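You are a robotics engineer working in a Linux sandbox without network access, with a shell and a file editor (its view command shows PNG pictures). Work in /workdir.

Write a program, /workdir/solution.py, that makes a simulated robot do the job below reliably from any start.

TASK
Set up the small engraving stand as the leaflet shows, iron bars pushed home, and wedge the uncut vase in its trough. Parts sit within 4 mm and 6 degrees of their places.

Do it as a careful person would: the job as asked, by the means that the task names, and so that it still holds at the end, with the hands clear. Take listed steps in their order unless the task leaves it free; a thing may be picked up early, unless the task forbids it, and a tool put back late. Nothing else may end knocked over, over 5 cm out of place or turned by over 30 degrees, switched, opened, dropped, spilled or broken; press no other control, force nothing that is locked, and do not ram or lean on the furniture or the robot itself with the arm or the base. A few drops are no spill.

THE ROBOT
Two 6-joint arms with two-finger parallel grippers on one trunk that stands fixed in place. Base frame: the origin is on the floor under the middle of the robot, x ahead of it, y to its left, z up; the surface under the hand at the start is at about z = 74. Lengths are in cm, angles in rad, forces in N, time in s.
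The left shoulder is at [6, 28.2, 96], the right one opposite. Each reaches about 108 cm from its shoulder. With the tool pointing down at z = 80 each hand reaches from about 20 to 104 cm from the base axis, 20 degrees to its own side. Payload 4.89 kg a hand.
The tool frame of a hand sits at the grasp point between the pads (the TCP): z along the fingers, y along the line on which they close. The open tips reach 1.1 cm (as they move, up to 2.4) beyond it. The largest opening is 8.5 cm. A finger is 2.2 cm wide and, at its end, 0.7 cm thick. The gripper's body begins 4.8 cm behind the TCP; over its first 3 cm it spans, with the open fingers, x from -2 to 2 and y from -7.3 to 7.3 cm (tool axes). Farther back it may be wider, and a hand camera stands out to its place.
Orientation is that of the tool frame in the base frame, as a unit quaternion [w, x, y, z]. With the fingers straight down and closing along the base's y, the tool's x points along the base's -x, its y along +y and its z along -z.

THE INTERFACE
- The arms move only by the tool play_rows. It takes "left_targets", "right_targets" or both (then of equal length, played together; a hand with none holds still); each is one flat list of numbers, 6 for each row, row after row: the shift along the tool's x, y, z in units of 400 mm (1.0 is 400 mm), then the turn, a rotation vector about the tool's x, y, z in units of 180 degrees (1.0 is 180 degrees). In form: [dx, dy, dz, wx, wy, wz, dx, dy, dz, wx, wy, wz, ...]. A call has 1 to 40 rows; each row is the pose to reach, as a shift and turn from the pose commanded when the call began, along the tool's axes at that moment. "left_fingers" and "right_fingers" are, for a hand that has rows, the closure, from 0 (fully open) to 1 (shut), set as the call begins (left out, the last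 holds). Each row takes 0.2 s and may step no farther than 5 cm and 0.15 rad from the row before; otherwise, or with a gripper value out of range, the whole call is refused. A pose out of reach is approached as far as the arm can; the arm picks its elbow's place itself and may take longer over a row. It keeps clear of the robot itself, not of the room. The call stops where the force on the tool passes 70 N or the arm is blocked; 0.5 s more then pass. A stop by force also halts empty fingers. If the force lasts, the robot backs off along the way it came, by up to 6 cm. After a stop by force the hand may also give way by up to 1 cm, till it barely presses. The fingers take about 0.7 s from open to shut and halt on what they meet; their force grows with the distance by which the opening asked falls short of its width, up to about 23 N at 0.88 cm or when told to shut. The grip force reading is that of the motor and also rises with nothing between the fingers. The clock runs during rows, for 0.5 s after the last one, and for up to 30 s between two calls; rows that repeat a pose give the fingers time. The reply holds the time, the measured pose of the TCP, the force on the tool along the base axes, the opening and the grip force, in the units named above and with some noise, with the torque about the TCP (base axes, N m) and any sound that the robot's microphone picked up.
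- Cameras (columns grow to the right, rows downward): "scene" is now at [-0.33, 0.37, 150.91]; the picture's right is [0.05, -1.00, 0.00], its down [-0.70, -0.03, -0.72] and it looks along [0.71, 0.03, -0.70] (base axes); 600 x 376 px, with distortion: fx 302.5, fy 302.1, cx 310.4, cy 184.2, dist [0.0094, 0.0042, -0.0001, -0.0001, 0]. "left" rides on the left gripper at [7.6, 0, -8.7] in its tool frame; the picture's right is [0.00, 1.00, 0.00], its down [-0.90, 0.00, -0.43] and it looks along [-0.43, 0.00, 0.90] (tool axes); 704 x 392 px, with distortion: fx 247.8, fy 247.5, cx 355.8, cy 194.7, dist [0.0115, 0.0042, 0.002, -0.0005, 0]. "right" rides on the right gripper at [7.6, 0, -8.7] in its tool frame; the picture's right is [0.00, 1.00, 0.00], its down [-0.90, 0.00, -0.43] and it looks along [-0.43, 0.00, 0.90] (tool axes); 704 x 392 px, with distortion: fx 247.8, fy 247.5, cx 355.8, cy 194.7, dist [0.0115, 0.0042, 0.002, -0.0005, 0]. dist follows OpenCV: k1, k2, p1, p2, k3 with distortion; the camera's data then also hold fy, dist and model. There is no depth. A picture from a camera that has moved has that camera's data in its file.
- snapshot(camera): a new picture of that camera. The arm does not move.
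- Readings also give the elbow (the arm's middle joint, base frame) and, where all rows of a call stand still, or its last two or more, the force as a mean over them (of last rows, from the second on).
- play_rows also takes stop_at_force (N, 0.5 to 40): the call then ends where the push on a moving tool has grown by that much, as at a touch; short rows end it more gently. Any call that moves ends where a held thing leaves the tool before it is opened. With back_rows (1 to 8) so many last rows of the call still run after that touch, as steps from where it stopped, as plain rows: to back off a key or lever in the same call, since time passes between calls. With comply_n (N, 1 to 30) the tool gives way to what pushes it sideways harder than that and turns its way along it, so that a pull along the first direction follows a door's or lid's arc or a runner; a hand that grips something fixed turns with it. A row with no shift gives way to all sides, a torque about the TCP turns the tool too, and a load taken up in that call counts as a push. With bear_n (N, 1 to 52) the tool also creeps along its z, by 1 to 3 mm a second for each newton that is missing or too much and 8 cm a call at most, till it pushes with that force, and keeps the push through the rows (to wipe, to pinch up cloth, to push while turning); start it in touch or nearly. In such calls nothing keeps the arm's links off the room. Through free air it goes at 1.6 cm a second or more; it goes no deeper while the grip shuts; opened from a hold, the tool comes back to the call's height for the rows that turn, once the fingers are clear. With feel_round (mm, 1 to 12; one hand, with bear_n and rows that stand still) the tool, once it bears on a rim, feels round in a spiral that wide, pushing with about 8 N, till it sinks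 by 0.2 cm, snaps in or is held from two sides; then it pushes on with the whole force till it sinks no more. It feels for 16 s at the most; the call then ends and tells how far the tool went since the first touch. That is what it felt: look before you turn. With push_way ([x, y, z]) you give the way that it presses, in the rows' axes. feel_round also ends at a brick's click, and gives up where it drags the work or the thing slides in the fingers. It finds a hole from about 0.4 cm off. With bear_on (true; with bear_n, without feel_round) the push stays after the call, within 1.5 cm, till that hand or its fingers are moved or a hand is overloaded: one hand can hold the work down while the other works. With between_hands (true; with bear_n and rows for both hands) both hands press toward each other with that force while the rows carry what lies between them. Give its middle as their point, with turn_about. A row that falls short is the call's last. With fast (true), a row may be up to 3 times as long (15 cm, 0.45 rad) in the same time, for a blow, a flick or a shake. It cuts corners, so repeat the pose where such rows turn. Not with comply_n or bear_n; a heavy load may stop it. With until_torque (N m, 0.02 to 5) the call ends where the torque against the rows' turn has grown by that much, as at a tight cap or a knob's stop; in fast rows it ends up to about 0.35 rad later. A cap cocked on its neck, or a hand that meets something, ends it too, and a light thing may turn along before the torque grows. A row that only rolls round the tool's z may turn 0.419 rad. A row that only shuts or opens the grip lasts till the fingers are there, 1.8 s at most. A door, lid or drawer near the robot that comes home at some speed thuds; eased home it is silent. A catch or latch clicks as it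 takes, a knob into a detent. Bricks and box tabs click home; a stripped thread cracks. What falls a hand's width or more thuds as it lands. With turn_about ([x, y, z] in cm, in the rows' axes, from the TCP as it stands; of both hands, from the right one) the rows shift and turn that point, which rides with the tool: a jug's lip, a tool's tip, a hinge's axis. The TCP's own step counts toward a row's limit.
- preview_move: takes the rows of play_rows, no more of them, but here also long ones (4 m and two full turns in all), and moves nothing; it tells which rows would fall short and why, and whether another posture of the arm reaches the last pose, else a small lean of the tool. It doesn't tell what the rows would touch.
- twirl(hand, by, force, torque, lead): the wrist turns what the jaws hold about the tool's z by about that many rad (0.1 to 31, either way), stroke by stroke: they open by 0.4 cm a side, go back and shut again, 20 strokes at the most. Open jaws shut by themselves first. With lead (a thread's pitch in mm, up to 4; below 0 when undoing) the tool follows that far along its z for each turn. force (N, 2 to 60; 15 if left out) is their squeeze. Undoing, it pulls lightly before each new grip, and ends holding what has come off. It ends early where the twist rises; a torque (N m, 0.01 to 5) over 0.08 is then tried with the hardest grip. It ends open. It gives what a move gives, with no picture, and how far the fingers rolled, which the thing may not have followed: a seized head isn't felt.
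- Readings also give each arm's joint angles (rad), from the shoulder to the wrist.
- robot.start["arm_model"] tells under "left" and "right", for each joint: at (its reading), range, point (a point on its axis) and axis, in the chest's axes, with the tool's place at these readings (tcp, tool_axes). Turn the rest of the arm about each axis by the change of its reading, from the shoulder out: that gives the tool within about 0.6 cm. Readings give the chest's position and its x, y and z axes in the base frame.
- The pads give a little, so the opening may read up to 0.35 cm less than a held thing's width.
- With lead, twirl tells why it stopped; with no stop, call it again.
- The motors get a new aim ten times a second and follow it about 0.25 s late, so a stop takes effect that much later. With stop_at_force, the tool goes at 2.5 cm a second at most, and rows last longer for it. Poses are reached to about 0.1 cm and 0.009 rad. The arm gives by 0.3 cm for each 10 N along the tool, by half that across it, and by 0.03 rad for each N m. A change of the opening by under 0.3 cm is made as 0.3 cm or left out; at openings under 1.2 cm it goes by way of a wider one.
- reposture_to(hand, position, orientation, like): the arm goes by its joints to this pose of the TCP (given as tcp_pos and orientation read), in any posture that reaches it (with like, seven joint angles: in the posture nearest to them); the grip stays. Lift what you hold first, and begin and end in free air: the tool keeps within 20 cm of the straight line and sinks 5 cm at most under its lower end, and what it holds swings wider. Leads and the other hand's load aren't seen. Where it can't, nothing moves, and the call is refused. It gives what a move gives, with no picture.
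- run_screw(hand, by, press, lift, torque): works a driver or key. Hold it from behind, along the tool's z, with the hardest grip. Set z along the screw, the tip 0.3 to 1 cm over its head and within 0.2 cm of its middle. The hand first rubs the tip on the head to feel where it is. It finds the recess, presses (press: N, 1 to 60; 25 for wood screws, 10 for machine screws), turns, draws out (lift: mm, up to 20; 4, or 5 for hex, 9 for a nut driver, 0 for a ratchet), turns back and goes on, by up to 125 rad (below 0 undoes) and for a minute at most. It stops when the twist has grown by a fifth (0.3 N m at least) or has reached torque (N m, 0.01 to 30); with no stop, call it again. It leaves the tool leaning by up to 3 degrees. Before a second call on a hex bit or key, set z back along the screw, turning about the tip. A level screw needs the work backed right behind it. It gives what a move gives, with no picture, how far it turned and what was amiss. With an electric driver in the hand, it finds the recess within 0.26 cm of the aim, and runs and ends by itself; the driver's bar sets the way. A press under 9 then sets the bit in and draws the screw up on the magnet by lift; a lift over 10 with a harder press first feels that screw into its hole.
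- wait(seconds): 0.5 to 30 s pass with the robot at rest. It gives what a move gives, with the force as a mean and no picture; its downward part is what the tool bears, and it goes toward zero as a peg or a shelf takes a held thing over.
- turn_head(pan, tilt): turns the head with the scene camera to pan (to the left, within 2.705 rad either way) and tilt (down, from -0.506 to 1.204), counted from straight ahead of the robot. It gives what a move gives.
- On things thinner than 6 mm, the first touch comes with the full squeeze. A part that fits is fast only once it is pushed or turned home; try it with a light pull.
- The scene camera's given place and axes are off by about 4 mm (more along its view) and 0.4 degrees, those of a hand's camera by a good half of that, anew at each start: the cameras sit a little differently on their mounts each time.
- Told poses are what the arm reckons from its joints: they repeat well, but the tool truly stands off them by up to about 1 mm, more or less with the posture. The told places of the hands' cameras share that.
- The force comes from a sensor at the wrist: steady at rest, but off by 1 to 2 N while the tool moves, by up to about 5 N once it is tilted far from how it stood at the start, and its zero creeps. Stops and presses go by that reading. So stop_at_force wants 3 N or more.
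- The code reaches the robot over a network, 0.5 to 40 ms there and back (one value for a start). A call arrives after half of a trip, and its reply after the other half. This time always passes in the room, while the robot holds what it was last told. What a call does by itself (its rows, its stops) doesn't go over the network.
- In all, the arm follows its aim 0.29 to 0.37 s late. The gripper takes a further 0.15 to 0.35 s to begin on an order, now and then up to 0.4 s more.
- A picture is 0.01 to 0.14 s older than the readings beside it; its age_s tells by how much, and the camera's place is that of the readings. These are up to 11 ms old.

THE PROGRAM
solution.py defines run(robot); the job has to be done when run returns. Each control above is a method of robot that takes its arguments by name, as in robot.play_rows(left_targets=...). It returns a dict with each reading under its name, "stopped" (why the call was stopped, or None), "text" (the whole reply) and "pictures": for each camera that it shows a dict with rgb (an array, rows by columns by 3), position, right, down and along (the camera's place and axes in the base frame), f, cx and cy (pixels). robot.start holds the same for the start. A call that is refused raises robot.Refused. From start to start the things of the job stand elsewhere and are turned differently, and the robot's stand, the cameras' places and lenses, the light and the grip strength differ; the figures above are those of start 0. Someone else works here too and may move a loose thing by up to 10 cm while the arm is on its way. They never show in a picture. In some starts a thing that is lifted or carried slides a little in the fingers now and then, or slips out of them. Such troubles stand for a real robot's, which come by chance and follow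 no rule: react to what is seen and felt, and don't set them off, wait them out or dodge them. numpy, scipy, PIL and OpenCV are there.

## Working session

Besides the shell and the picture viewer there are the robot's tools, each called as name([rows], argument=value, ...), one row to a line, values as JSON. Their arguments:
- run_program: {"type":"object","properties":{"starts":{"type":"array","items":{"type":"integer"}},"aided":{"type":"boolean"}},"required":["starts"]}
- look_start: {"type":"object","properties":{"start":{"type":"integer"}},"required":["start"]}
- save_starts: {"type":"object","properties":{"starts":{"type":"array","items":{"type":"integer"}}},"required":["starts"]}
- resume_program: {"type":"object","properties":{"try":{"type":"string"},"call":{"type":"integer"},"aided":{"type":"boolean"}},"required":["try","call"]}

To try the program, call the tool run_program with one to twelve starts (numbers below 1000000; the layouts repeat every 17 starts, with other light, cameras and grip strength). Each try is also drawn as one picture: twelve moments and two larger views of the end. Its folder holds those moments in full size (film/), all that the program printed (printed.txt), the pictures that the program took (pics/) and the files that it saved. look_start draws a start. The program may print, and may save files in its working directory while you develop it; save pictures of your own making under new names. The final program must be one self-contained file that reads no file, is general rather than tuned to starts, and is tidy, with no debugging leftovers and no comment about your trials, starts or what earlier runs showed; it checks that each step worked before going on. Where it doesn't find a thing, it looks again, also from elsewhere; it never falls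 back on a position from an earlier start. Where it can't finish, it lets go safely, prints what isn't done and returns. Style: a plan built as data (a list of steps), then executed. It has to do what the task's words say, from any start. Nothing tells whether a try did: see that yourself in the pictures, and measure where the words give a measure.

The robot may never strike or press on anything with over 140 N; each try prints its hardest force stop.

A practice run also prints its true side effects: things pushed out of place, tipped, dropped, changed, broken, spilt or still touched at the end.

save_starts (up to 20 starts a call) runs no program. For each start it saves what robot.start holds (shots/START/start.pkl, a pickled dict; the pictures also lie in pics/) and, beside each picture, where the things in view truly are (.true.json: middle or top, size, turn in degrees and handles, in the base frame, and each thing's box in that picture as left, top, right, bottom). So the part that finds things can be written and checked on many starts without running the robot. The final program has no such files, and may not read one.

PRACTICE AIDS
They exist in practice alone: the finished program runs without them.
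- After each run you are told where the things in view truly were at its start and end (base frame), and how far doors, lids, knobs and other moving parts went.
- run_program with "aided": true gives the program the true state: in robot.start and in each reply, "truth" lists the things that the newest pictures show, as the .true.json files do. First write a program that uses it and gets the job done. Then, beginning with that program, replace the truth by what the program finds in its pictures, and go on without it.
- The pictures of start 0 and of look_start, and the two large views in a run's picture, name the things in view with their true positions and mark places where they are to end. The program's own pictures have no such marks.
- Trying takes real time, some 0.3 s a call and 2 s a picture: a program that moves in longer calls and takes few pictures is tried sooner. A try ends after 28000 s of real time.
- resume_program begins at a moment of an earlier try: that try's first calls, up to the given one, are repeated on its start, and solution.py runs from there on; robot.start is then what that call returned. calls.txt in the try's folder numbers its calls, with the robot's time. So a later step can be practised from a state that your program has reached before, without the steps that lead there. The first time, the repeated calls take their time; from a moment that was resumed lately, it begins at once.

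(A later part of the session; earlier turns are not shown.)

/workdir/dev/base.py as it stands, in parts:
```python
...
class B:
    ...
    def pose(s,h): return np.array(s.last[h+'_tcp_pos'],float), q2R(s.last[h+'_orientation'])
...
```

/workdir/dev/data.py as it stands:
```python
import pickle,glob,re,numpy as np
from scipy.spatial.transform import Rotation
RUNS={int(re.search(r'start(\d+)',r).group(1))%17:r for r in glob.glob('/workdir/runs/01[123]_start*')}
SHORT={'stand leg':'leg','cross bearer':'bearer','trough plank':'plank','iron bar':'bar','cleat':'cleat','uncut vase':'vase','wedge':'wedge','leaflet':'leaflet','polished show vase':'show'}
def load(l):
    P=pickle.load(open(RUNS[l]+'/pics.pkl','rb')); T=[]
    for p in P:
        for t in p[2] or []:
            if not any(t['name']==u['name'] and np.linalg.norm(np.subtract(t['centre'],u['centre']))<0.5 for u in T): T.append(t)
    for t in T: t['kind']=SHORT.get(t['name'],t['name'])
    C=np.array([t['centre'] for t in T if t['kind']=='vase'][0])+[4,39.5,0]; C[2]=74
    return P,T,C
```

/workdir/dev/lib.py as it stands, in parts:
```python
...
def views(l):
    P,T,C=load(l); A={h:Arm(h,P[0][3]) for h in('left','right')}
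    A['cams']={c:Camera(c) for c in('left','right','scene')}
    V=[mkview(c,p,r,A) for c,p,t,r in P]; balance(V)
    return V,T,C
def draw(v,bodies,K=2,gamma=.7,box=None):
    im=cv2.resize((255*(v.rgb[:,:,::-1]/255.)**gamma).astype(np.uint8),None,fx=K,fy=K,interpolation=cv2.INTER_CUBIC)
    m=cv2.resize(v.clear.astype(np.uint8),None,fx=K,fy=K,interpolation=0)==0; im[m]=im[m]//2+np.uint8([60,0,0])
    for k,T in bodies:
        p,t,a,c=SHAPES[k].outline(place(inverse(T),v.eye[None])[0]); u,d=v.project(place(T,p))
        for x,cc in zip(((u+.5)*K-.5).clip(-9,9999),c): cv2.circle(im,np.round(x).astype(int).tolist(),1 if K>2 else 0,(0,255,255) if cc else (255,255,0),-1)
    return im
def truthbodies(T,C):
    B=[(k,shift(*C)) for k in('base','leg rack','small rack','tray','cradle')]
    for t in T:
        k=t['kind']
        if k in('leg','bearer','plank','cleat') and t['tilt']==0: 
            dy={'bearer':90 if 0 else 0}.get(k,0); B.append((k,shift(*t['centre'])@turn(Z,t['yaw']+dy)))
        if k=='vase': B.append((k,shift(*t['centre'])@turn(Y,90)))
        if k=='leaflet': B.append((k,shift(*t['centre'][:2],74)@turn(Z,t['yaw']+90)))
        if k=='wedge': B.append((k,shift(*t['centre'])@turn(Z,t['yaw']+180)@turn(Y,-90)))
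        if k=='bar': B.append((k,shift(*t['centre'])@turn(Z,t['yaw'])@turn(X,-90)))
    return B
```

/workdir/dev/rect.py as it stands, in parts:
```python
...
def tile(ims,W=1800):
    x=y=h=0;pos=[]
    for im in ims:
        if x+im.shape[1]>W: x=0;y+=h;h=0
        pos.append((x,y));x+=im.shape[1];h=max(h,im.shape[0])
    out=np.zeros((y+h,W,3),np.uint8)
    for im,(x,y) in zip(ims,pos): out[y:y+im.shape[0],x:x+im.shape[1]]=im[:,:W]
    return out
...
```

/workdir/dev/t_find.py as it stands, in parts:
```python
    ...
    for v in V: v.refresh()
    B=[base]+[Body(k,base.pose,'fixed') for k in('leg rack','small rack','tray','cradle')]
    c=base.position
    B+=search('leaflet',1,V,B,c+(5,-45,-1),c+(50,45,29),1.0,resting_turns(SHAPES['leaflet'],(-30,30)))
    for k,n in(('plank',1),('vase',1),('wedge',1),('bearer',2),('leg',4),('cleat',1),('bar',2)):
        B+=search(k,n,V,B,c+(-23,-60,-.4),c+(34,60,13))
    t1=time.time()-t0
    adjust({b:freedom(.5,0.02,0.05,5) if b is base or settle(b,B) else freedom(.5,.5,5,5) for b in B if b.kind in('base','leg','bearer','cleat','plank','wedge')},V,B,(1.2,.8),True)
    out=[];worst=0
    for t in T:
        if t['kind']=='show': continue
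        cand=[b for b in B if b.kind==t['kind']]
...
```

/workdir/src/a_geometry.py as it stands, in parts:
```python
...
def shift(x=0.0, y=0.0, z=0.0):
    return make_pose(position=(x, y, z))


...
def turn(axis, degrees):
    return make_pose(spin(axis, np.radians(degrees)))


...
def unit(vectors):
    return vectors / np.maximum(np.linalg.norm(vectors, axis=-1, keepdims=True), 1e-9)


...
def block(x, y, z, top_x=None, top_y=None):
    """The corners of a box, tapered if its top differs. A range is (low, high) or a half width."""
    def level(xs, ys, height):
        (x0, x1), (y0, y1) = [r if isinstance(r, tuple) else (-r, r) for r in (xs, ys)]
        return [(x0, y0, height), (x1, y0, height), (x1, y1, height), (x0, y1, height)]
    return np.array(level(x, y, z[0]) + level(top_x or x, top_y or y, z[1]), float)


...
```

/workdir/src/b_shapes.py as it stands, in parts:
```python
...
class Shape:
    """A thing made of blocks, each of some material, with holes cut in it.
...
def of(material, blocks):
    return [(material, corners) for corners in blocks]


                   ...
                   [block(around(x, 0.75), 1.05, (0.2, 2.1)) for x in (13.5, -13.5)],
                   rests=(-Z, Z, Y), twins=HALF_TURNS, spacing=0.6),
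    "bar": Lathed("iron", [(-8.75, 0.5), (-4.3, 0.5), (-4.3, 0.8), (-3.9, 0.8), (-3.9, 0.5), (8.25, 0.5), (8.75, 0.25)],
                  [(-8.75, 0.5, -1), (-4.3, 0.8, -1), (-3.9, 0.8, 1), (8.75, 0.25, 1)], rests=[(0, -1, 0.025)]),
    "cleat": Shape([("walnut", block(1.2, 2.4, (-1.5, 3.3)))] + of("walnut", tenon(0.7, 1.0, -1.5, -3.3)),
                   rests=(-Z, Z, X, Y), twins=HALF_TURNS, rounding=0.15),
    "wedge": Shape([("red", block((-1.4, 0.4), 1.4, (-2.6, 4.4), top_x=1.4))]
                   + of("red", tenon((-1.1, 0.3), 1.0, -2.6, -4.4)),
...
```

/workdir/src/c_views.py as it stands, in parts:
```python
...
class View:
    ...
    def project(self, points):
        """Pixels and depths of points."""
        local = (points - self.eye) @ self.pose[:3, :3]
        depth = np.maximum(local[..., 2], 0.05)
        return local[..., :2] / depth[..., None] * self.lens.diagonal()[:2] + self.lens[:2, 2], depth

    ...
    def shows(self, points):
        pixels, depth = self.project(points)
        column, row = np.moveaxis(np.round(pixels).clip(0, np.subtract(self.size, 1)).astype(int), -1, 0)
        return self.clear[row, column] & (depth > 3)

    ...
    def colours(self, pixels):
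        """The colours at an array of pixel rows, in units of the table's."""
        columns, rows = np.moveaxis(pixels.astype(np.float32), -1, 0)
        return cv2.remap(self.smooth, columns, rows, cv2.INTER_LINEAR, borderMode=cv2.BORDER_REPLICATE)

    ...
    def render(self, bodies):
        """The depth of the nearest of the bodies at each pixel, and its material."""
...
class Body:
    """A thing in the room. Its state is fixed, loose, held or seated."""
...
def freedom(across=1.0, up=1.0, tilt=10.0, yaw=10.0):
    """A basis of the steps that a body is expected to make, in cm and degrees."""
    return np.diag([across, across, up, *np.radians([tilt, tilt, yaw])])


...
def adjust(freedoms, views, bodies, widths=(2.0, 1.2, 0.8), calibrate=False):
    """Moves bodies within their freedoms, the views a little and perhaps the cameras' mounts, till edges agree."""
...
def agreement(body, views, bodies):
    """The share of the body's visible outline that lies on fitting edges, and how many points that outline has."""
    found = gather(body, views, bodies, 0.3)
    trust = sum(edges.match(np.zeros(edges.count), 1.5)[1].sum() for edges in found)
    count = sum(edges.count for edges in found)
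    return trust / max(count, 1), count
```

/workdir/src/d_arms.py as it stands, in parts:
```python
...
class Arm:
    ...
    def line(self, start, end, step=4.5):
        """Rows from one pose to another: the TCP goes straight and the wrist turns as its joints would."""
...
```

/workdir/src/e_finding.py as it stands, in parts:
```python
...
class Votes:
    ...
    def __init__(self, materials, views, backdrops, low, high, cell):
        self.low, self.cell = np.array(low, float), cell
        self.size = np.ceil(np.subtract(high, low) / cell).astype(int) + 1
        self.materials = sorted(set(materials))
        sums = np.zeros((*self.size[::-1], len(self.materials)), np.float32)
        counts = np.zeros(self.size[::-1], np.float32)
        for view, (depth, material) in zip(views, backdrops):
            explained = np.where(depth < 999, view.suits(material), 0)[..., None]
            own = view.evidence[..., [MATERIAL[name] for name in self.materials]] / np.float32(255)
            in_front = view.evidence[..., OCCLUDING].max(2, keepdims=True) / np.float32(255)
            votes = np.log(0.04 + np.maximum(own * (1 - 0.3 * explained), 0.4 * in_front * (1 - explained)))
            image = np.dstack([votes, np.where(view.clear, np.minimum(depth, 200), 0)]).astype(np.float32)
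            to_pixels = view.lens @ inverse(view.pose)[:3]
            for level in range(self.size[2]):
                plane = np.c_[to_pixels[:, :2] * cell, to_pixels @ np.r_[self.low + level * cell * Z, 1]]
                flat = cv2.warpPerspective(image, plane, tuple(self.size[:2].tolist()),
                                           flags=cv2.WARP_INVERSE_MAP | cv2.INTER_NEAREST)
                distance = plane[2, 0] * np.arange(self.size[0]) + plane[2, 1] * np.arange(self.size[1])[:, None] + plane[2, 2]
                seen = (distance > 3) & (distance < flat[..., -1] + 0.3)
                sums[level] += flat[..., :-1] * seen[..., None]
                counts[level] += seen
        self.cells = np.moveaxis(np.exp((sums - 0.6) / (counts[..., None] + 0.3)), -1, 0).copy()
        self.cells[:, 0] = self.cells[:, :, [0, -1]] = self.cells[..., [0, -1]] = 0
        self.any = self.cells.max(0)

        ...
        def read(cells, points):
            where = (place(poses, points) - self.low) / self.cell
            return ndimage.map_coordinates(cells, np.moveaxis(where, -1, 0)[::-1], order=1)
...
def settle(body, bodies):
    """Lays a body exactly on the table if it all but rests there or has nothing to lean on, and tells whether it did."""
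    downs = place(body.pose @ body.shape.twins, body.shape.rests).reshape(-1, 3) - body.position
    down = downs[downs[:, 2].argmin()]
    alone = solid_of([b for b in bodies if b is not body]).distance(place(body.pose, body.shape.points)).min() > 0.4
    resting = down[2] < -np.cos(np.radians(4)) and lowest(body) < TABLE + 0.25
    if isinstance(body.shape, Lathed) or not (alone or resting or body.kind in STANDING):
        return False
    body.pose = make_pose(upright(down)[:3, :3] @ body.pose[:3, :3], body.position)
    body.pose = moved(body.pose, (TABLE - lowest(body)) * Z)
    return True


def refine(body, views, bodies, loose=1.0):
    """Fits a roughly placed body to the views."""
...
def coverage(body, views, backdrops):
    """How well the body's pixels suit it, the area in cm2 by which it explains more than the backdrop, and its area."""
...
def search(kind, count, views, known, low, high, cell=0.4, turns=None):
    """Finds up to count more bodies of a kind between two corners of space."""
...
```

View /workdir/pics/a.png

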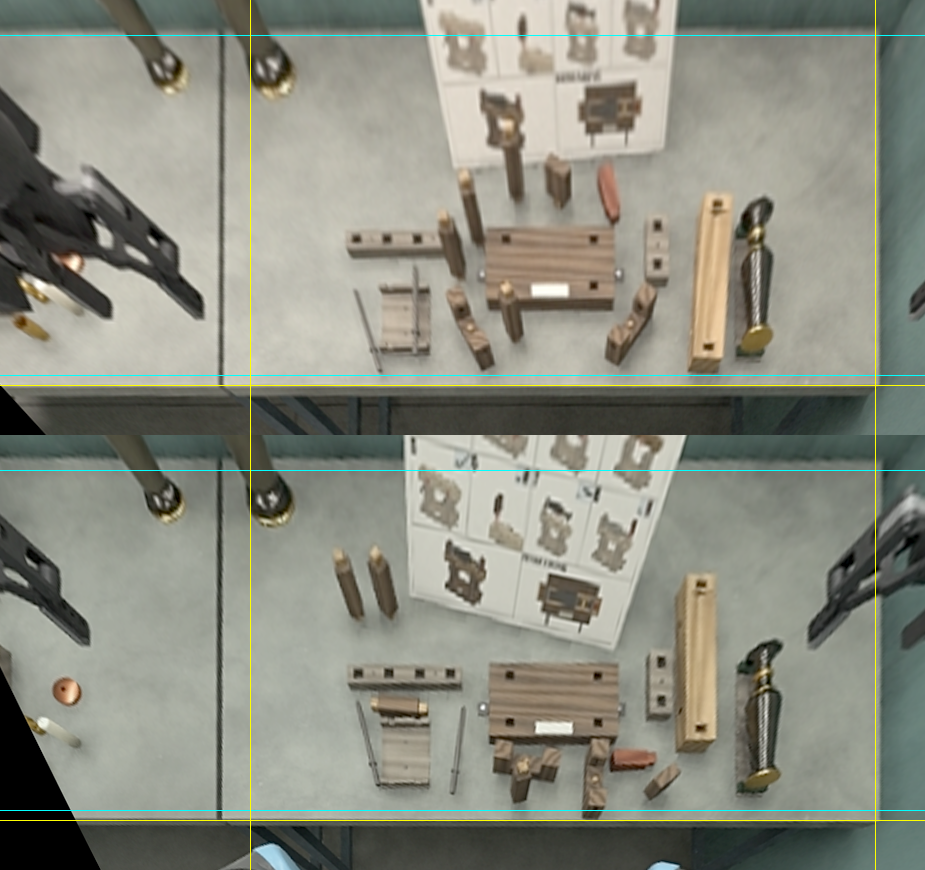

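```bash
cd /workdir && python - <<'EOF'
p='/workdir/src/b_shapes.py'; s=open(p).read()
s=s.replace('''spacing=0.6),
}''','''spacing=0.6),
    "bolts": Shape(of("iron", [block(0.9, (12.5, 14.3), (0, 0.7)), block(0.9, (-14.3, -12.5), (0, 0.7))])),
    "floor": Shape(of("iron", [block((-50, -21.8), 80, (-1, -0.5)), block((-21.8, 50), (-80, -65), (-1, -0.5))]), spacing=20),
}
FIXTURES = ("leg rack", "small rack", "tray", "cradle", "bolts", "floor")
IN_CRADLE = shift(-4, -39.5, 3.9) @ turn(Y, 90) @ turn(Z, 90)''')
open(p,'w').write(s)
p='/workdir/src/e_finding.py'; s=open(p).read()
s=s.replace('own * (1 - 0.3 * explained)','own * (1 - 0.6 * explained)')
s=s.replace("body.position)\n        if support > 0.6 and edges > 0.2:","body.position)  #D\n        if support > 0.5 and edges > 0.2 and support + edges > 0.9:")
open(p,'w').write(s)
p='/workdir/dev/t_find.py'; s=open(p).read()
s=s.replace("for k in('leg rack','small rack','tray','cradle')]","for k in FIXTURES]")
s=s.replace("        B+=search(k,n,V,B,c+(-23,-60,-.4),c+(34,60,13))","""        if k=='vase':
            b=Body(k,base.pose@IN_CRADLE); bd=[v.render(B) for v in V]; print('   vase nominal',np.round([coverage(b,V,bd)[0],agreement(b,V,B)[0]],2),end=' '); refine(b,V,B,0.5);print(np.round([coverage(b,V,bd)[0],agreement(b,V,B)[0]],2),b.position-(base.pose@IN_CRADLE)[:3,3]); B.append(b); continue
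        bd=[v.render(B) for v in V]; F=search(k,n,V,B,c+(-23,-60,-.4),c+(34,60,13)); B+=F
        Q.append(k+' '+' '.join('%.2f/%.2f'%(coverage(b,V,bd)[0],agreement(b,V,B)[0]) for b in F))""")
s=s.replace("    c=base.position\n","    c=base.position;Q=[]\n").replace("    out=[];worst=0","    print('  ',*Q, 'plank up %.0f'%[b for b in B if b.kind=='plank'][0].pose[2,2]);out=[];worst=0")
s=s.replace("if t['kind']=='show': continue","if t['kind'] in('show','leaflet'): continue")
open(p,'w').write(s)
EOF
export OMP_NUM_THREADS=1; (python dev/t_find.py 0 1 2 3 4 5 6 7 8 > /tmp/o1 2>&1 & python dev/t_find.py 9 10 11 12 13 14 15 16 > /tmp/o2 2>&1; wait); cat /tmp/o1 /tmp/o2 | grep -v '^[0-9]* base' | cut -c1-260
```

```text
   vase nominal [0.66 0.3 ] [0.67 0.37] [-0.11 -0.06 -0.19]
   plank 0.94/0.70 wedge 0.87/0.55 bearer 0.84/0.51 0.86/0.55 leg 0.80/0.47 0.79/0.51 0.80/0.52 0.83/0.49 cleat 0.82/0.59 bar 0.76/0.45 0.69/0.26 plank up -1
   t 23 base [-0.01  0.03 -0.02] wedge down [-1. -0. -0.] ['bar [-0.16  0.07 -0.01]', 'bar [-2.96 10.17 -1.31]', 'vase [-0.01 -0.05 -0.19]']
   vase nominal [0.7  0.29] [0.7  0.36] [-0.12 -0.04 -0.1 ]
   plank 0.94/0.62 wedge 0.88/0.50 bearer 0.83/0.54 0.86/0.49 leg 0.80/0.55 0.80/0.51 0.80/0.53 0.79/0.56 cleat 0.83/0.54 bar 0.75/0.36 0.73/0.39 plank up -1
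   t 23 base [ 0.   -0.07 -0.03] wedge down [-1.  0. -0.] ['plank [ 0.02 -0.19  0.02]']
   vase nominal [0.68 0.34] [0.69 0.39] [-0.09 -0.02 -0.08]
   plank 0.89/0.62 wedge 0.87/0.57 bearer 0.84/0.60 0.87/0.55 leg 0.83/0.54 0.79/0.56 0.82/0.54 0.80/0.58 cleat 0.80/0.63 bar 0.86/0.52 0.75/0.51 plank up -1
   t 23 base [-0.01  0.02 -0.02] wedge down [-1. -0.  0.] []
   vase nominal [0.67 0.28] [0.68 0.35] [-0.13 -0.04 -0.08]
   plank 0.91/0.65 wedge 0.88/0.49 bearer 0.86/0.53 0.85/0.56 leg 0.82/0.49 0.86/0.47 0.78/0.51 0.80/0.50 cleat 0.86/0.53 bar 0.77/0.46 0.76/0.38 plank up -1
   t 21 base [-0.12  0.06 -0.03] wedge down [-1. -0.  0.] ['leg [-0.19  0.16  0.  ]', 'vase [-0.2   0.01 -0.08]']
   vase nominal [0.7  0.29] [0.7  0.32] [-0.11 -0.04 -0.09]
   plank 0.93/0.60 wedge 0.90/0.57 bearer 0.84/0.51 0.85/0.55 leg 0.78/0.53 0.76/0.50 0.79/0.51 0.70/0.47 cleat 0.86/0.57 bar 0.76/0.52 0.72/0.33 plank up -1
   t 21 base [-0.05  0.05 -0.02] wedge down [-1. -0. -0.] ['leg [ 0.01  0.17 -0.01]']
   vase nominal [0.69 0.28] [0.7  0.35] [-0.11 -0.03 -0.13]
   plank 0.93/0.66 wedge 0.87/0.50 bearer 0.83/0.51 0.85/0.53 leg 0.79/0.46 0.74/0.53 0.83/0.49 0.80/0.49 cleat 0.79/0.44 bar 0.71/0.45 0.74/0.42 plank up -1
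   t 21 base [ 0.05  0.07 -0.03] wedge down [-1.  0. -0.] ['leg [0.05 0.17 0.01]']
   vase nominal [0.72 0.36] [0.73 0.4 ] [-0.06 -0.07 -0.11]
   plank 0.90/0.62 wedge 0.87/0.54 bearer 0.82/0.52 0.81/0.52 leg 0.76/0.48 0.77/0.51 0.69/0.43 0.85/0.45 cleat 0.80/0.56 bar 0.62/0.35 0.58/0.36 plank up -1
   t 21 base [ 0.08 -0.02 -0.03] wedge down [-1.  0.  0.] ['leg [0.05 0.19 0.  ]']
   vase nominal [0.7  0.33] [0.71 0.38] [-0.1   0.   -0.07]
   plank 0.92/0.63 wedge 0.84/0.51 bearer 0.84/0.55 0.83/0.58 leg 0.83/0.50 0.80/0.51 0.79/0.46 0.80/0.46 cleat 0.81/0.62 bar 0.73/0.45 0.71/0.39 plank up -1
   t 22 base [ 0.06  0.04 -0.03] wedge down [-1. -0.  0.] []
   vase nominal [0.68 0.31] [0.69 0.37] [-0.12 -0.03 -0.05]
   plank 0.92/0.65 wedge 0.85/0.52 bearer 0.83/0.52 0.87/0.53 leg 0.80/0.52 0.76/0.47 0.78/0.44 0.80/0.53 cleat 0.86/0.52 bar 0.77/0.42 0.67/0.33 plank up -1
   t 21 base [ 0.01 -0.02 -0.02] wedge down [-1.  0.  0.] []
   vase nominal [0.69 0.37] [0.69 0.42] [-0.08 -0.06 -0.08]
   plank 0.86/0.57 wedge 0.84/0.53 bearer 0.80/0.50 0.83/0.48 leg 0.78/0.49 0.82/0.45 0.79/0.49 0.87/0.54 cleat 0.82/0.55 bar 0.69/0.41 0.68/0.48 plank up -1
   t 23 base [-0.05 -0.02 -0.03] wedge down [-1.  0.  0.] ['bar [-0.07  0.11 -0.17]']
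   vase nominal [0.69 0.31] [0.69 0.37] [-0.1  -0.03 -0.08]
   plank 0.94/0.68 wedge 0.81/0.51 bearer 0.85/0.55 0.85/0.57 leg 0.84/0.55 0.80/0.55 0.81/0.56 0.81/0.54 cleat 0.84/0.63 bar 0.81/0.54 0.71/0.49 plank up -1
   t 23 base [ 0.04  0.04 -0.03] wedge down [-1. -0.  0.] []
   vase nominal [0.69 0.24] [0.7  0.27] [-0.1  -0.06 -0.11]
   plank 0.89/0.45 wedge 0.87/0.51 bearer 0.82/0.53 0.79/0.47 leg 0.75/0.45 0.81/0.48 0.77/0.51 0.85/0.44 cleat 0.80/0.52 bar 0.73/0.39 0.61/0.30 plank up -1
   t 21 base [-0.01 -0.02 -0.02] wedge down [-1.  0.  0.] ['vase [-0.18 -0.07 -0.11]']
   vase nominal [0.68 0.26] [0.69 0.36] [-0.07  0.01 -0.21]
   plank 0.92/0.63 wedge 0.81/0.42 bearer 0.85/0.50 0.82/0.49 leg 0.82/0.49 0.80/0.43 0.77/0.47 0.80/0.42 cleat 0.83/0.54 bar 0.75/0.46 0.72/0.47 plank up -1
   t 22 base [-0.07  0.03 -0.03] wedge down [-1.  0.  0.] ['vase [-0.14  0.04 -0.21]']
   vase nominal [0.67 0.29] [0.67 0.36] [-0.12 -0.03 -0.12]
   plank 0.93/0.66 wedge 0.87/0.52 bearer 0.86/0.59 0.84/0.56 leg 0.81/0.47 0.80/0.52 0.78/0.50 0.82/0.46 cleat 0.83/0.59 bar 0.81/0.48 0.82/0.48 plank up -1
   t 22 base [ 0.    0.01 -0.02] wedge down [-0. -1. -0.] []
   vase nominal [0.73 0.33] [0.74 0.39] [-0.11 -0.04 -0.1 ]
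   plank 0.91/0.66 wedge 0.82/0.50 bearer 0.85/0.55 0.83/0.56 leg 0.79/0.51 0.82/0.53 0.79/0.53 0.79/0.55 cleat 0.83/0.63 bar 0.70/0.51 0.68/0.50 plank up -1
   t 23 base [ 0.07  0.11 -0.02] wedge down [-1. -0.  0.] []
   vase nominal [0.6 0.2] [0.6  0.23] [-0.16  0.01  0.1 ]
   plank 0.92/0.62 wedge 0.89/0.54 bearer 0.84/0.51 0.85/0.48 leg 0.81/0.50 0.78/0.46 0.80/0.48 0.77/0.49 cleat 0.78/0.59 bar 0.74/0.39 0.73/0.38 plank up -1
   t 21 base [ 2.34  0.03 -0.02] wedge down [-1. -0. -0.] ['leg [-0.03  0.2   0.  ]', 'bar [-0.21  0.11  0.18]', 'bar [-0.21  0.07  0.17]', 'vase [2.56 0.01 0.1 ]']
   vase nominal [0.63 0.25] [0.64 0.33] [-0.09 -0.03 -0.19]
   plank 0.92/0.63 wedge 0.87/0.54 bearer 0.87/0.55 0.84/0.55 leg 0.80/0.52 0.80/0.46 0.81/0.49 0.78/0.52 cleat 0.73/0.51 bar 0.76/0.40 0.77/0.41 plank up -1
   t 24 base [ 0.    0.08 -0.03] wedge down [-1. -0. -0.] ['leg [-0.02  0.24  0.  ]', 'bar [-0.03  0.17 -0.08]', 'vase [-0.07  0.05 -0.2 ]']
```

```bash
cd /workdir && OMP_NUM_THREADS=1 python dev/t_find.py 0 -v | grep '^     bar' | cut -c1-260; cat > /tmp/r.py <<'EOF'
exec(open('/workdir/dev/lib.py').read())
import pickle
def crop(v,B,c,r=70,K=4):
    u=v.project(np.array(c)[None])[0][0].astype(int); im=draw(v,B,K)
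    im=cv2.copyMakeBorder(im,r*K,r*K,r*K,r*K,0)
    return im[u[1]*K:(u[1]+2*r)*K,u[0]*K:(u[0]+2*r)*K][::-1,::-1]
ims=[]
V,T,C=views(11); B=[(k,p) for k,p in pickle.load(open('/tmp/found11.pkl','rb')) if k in('vase',)]
c=B[0][1][:3,3]; vs=sorted([v for v in V[4:] if v.shows(c[None])[0]],key=lambda v:np.linalg.norm(v.eye-c))[:3]
ims+=[crop(v,B,c,75,4) for v in vs]
V,T,C=views(0); B=[(k,p) for k,p in pickle.load(open('/tmp/found0.pkl','rb')) if k in('bar',)]
c=np.array([67.8,31.4,76]); vs=sorted([v for v in V[4:] if v.shows(c[None])[0]],key=lambda v:np.linalg.norm(v.eye-c))[:3]
ims+=[crop(v,B,c,75,4) for v in vs]
cv2.imwrite('/workdir/pics/a.png',tile(ims))
EOF
python /tmp/r.py
```

```text
     bar [[0.31, 0.76, 0.42, 0.66], [0.33, 0.77, 0.46, 0.67], [0.23, 0.69, 0.28, 0.58], [0.22, 0.69, 0.29, 0.58], [0.15, 0.65, 0.28, 0.59], [0.07, 0.6, 0.27, 0.55]] [64.94 41.57 74.69]
     bar [[-0.26, 0.56, 0.27, 0.51], [-0.27, 0.56, 0.27, 0.51], [-0.26, 0.56, 0.27, 0.34]] [68.91 42.75 74.74]
     bar [[-0.08, 0.65, 0.25, 0.5], [-0.08, 0.65, 0.27, 0.48], [-0.08, 0.69, 0.24, 0.4], [-0.24, 0.44, 0.08, 0.24], [-0.08, 0.7, 0.24, 0.36], [-0.07, 0.7, 0.21, 0.35]] [60.76 40.29 74.72]
```

View /workdir/pics/a.png

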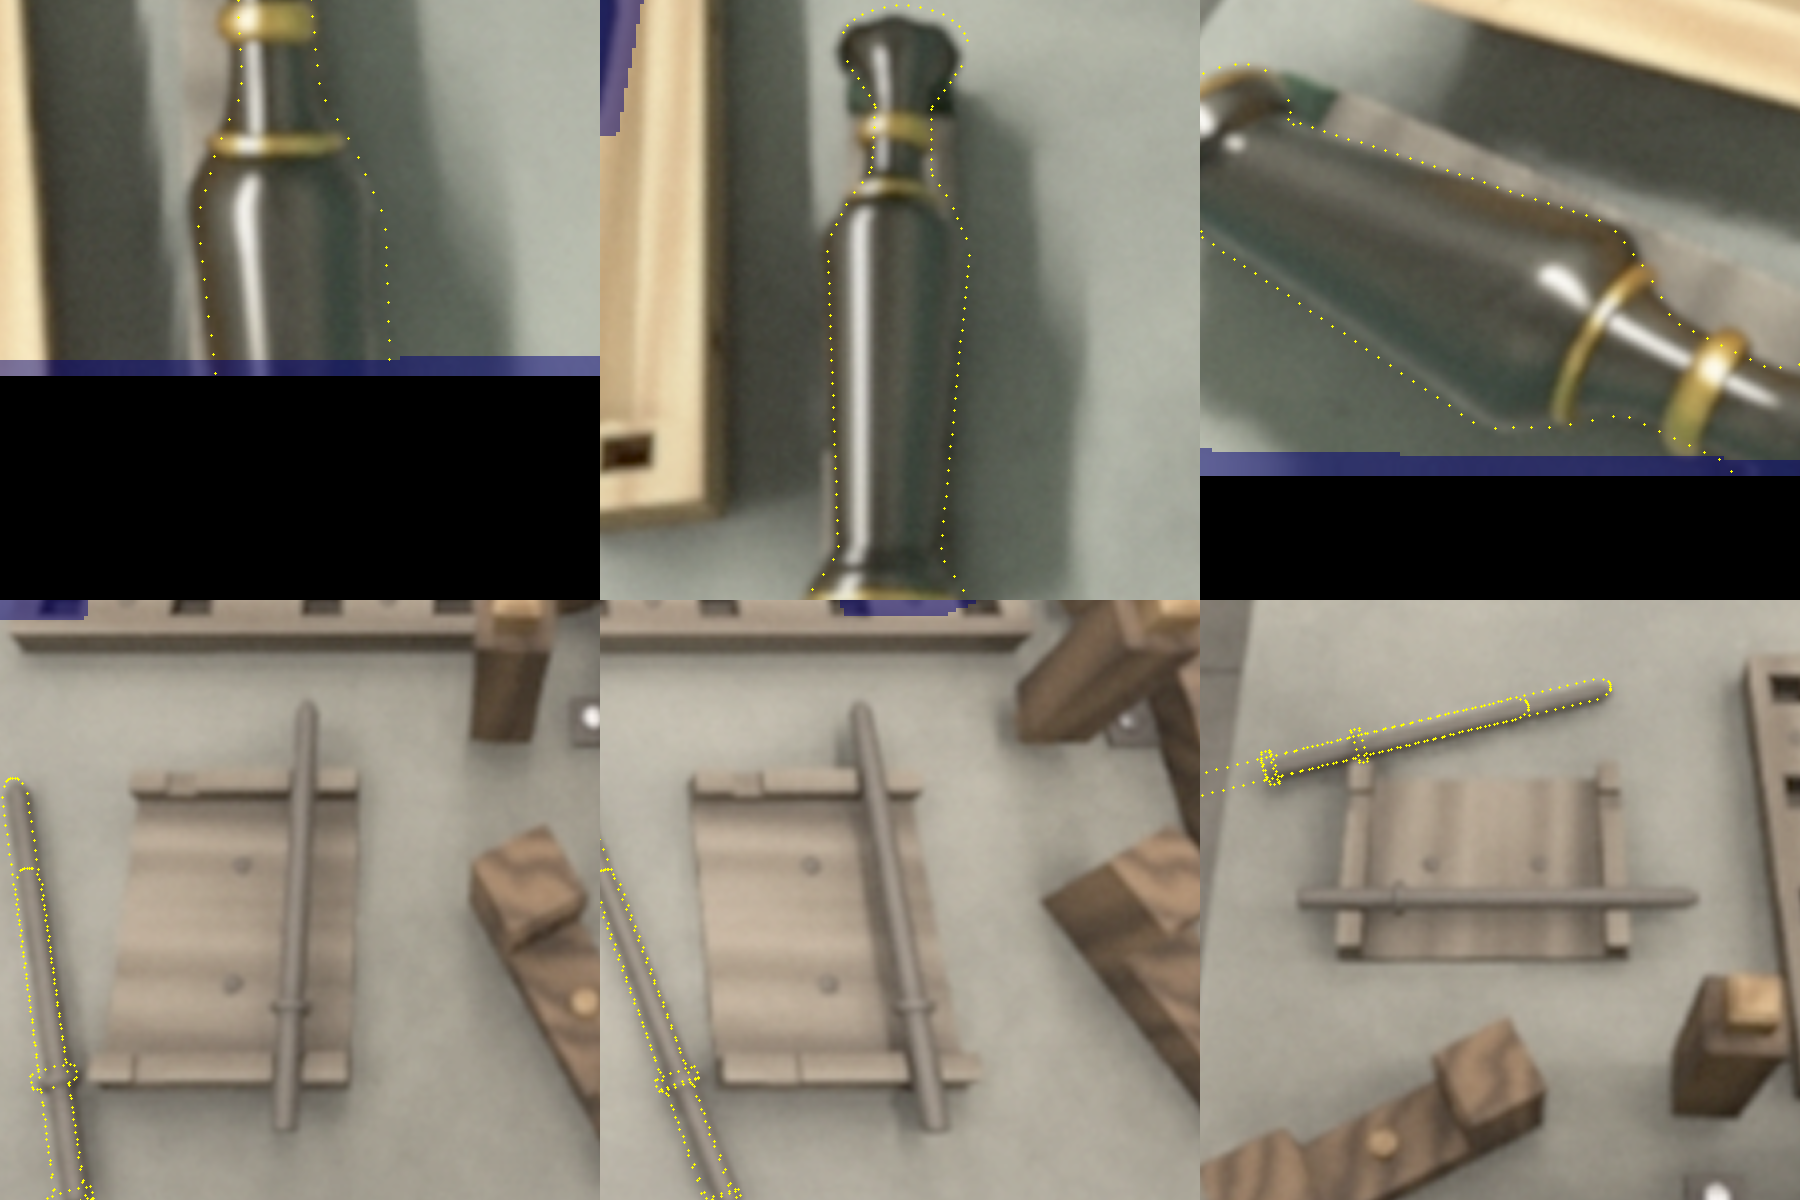

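```bash
cd /workdir && cat > /tmp/r.py <<'EOF'
exec(open('/workdir/dev/lib.py').read())
import pickle
from rect import rect
ims=[];G=[]
for l in (2,7,9,14):
    P,T,C=load(l); c=np.array([t['centre'] for t in T if t['kind']=='vase'][0],float)
    V,T,C=views(l)
    base=Body('base',shift(*C)); adjust({base:freedom(.02,0.02,0.02,.02)},V[4:],[base],(4,3,2,1.2),True)
    vs=[v for v in V[4:] if v.shows(c+np.array([[-13,0,0],[13,0,0]])).all()]
    v=min(vs,key=lambda v:abs(unit(v.eye-c)[0])+np.linalg.norm(v.eye-c)/100)
    u=unit(np.cross(v.eye-c,X)); a=np.arange(-14*60,14*60)/60; b=np.arange(4*60,-4*60,-1)/60
    pts=c+a[None,:,None]*X+b[:,None,None]*u; m=v.project(pts)[0].astype(np.float32)
    im=cv2.remap(v.rgb[:,:,::-1],m[...,0],m[...,1],cv2.INTER_CUBIC); im=(255*(im/255.)**.6).astype(np.uint8)
    for k in range(-13,14): cv2.line(im,((k+14)*60,0),((k+14)*60,25),(0,0,255),1); cv2.putText(im,str(k),((k+14)*60+2,20),0,.45,(0,0,255),1)
    for s in(1,-1):
        for z,r in SHAPES['vase'].profile: cv2.circle(im,(int((z+14)*60),int((4+s*r)*60)),2,(0,255,255),-1)
    cv2.putText(im,str(np.round(v.eye-c)),(10,460),0,.6,(0,0,255),1)
    ims.append(im[30:450] if 0 else im)
    for v in vs:
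        for z,r in((7.2,1.65),(3.9,2.2)):
            d=unit((v.eye-c)*[0,1,1]); u=np.cross(d,X); an=np.linspace(-1,1,9)[:,None]
            p=c+z*X+r*(np.cos(an)*d+np.sin(an)*u); col=v.colours(v.project(p[None])[0])[0]; L=np.log(col+.1); G+=list(np.c_[L.mean(1),L[:,0]-L[:,1],L[:,1]-L[:,2],[z]*9])
G=np.array(G)
for z in(7.2,3.9): print(z,np.percentile(G[G[:,3]==z,:3],[10,30,50,70,90],axis=0))
cv2.imwrite('/workdir/pics/a.png',cv2.resize(np.vstack(ims),None,fx=.8,fy=.8,interpolation=cv2.INTER_AREA))
EOF
python /tmp/r.py
```

```text
7.2 [[-0.78  0.09  0.23]
 [-0.64  0.13  0.41]
 [-0.55  0.17  0.53]
 [-0.41  0.23  0.6 ]
 [ 0.25  0.3   0.67]]
3.9 [[-0.86  0.05  0.17]
 [-0.73  0.1   0.26]
 [-0.65  0.13  0.32]
 [-0.45  0.17  0.39]
 [ 0.07  0.25  0.47]]
```

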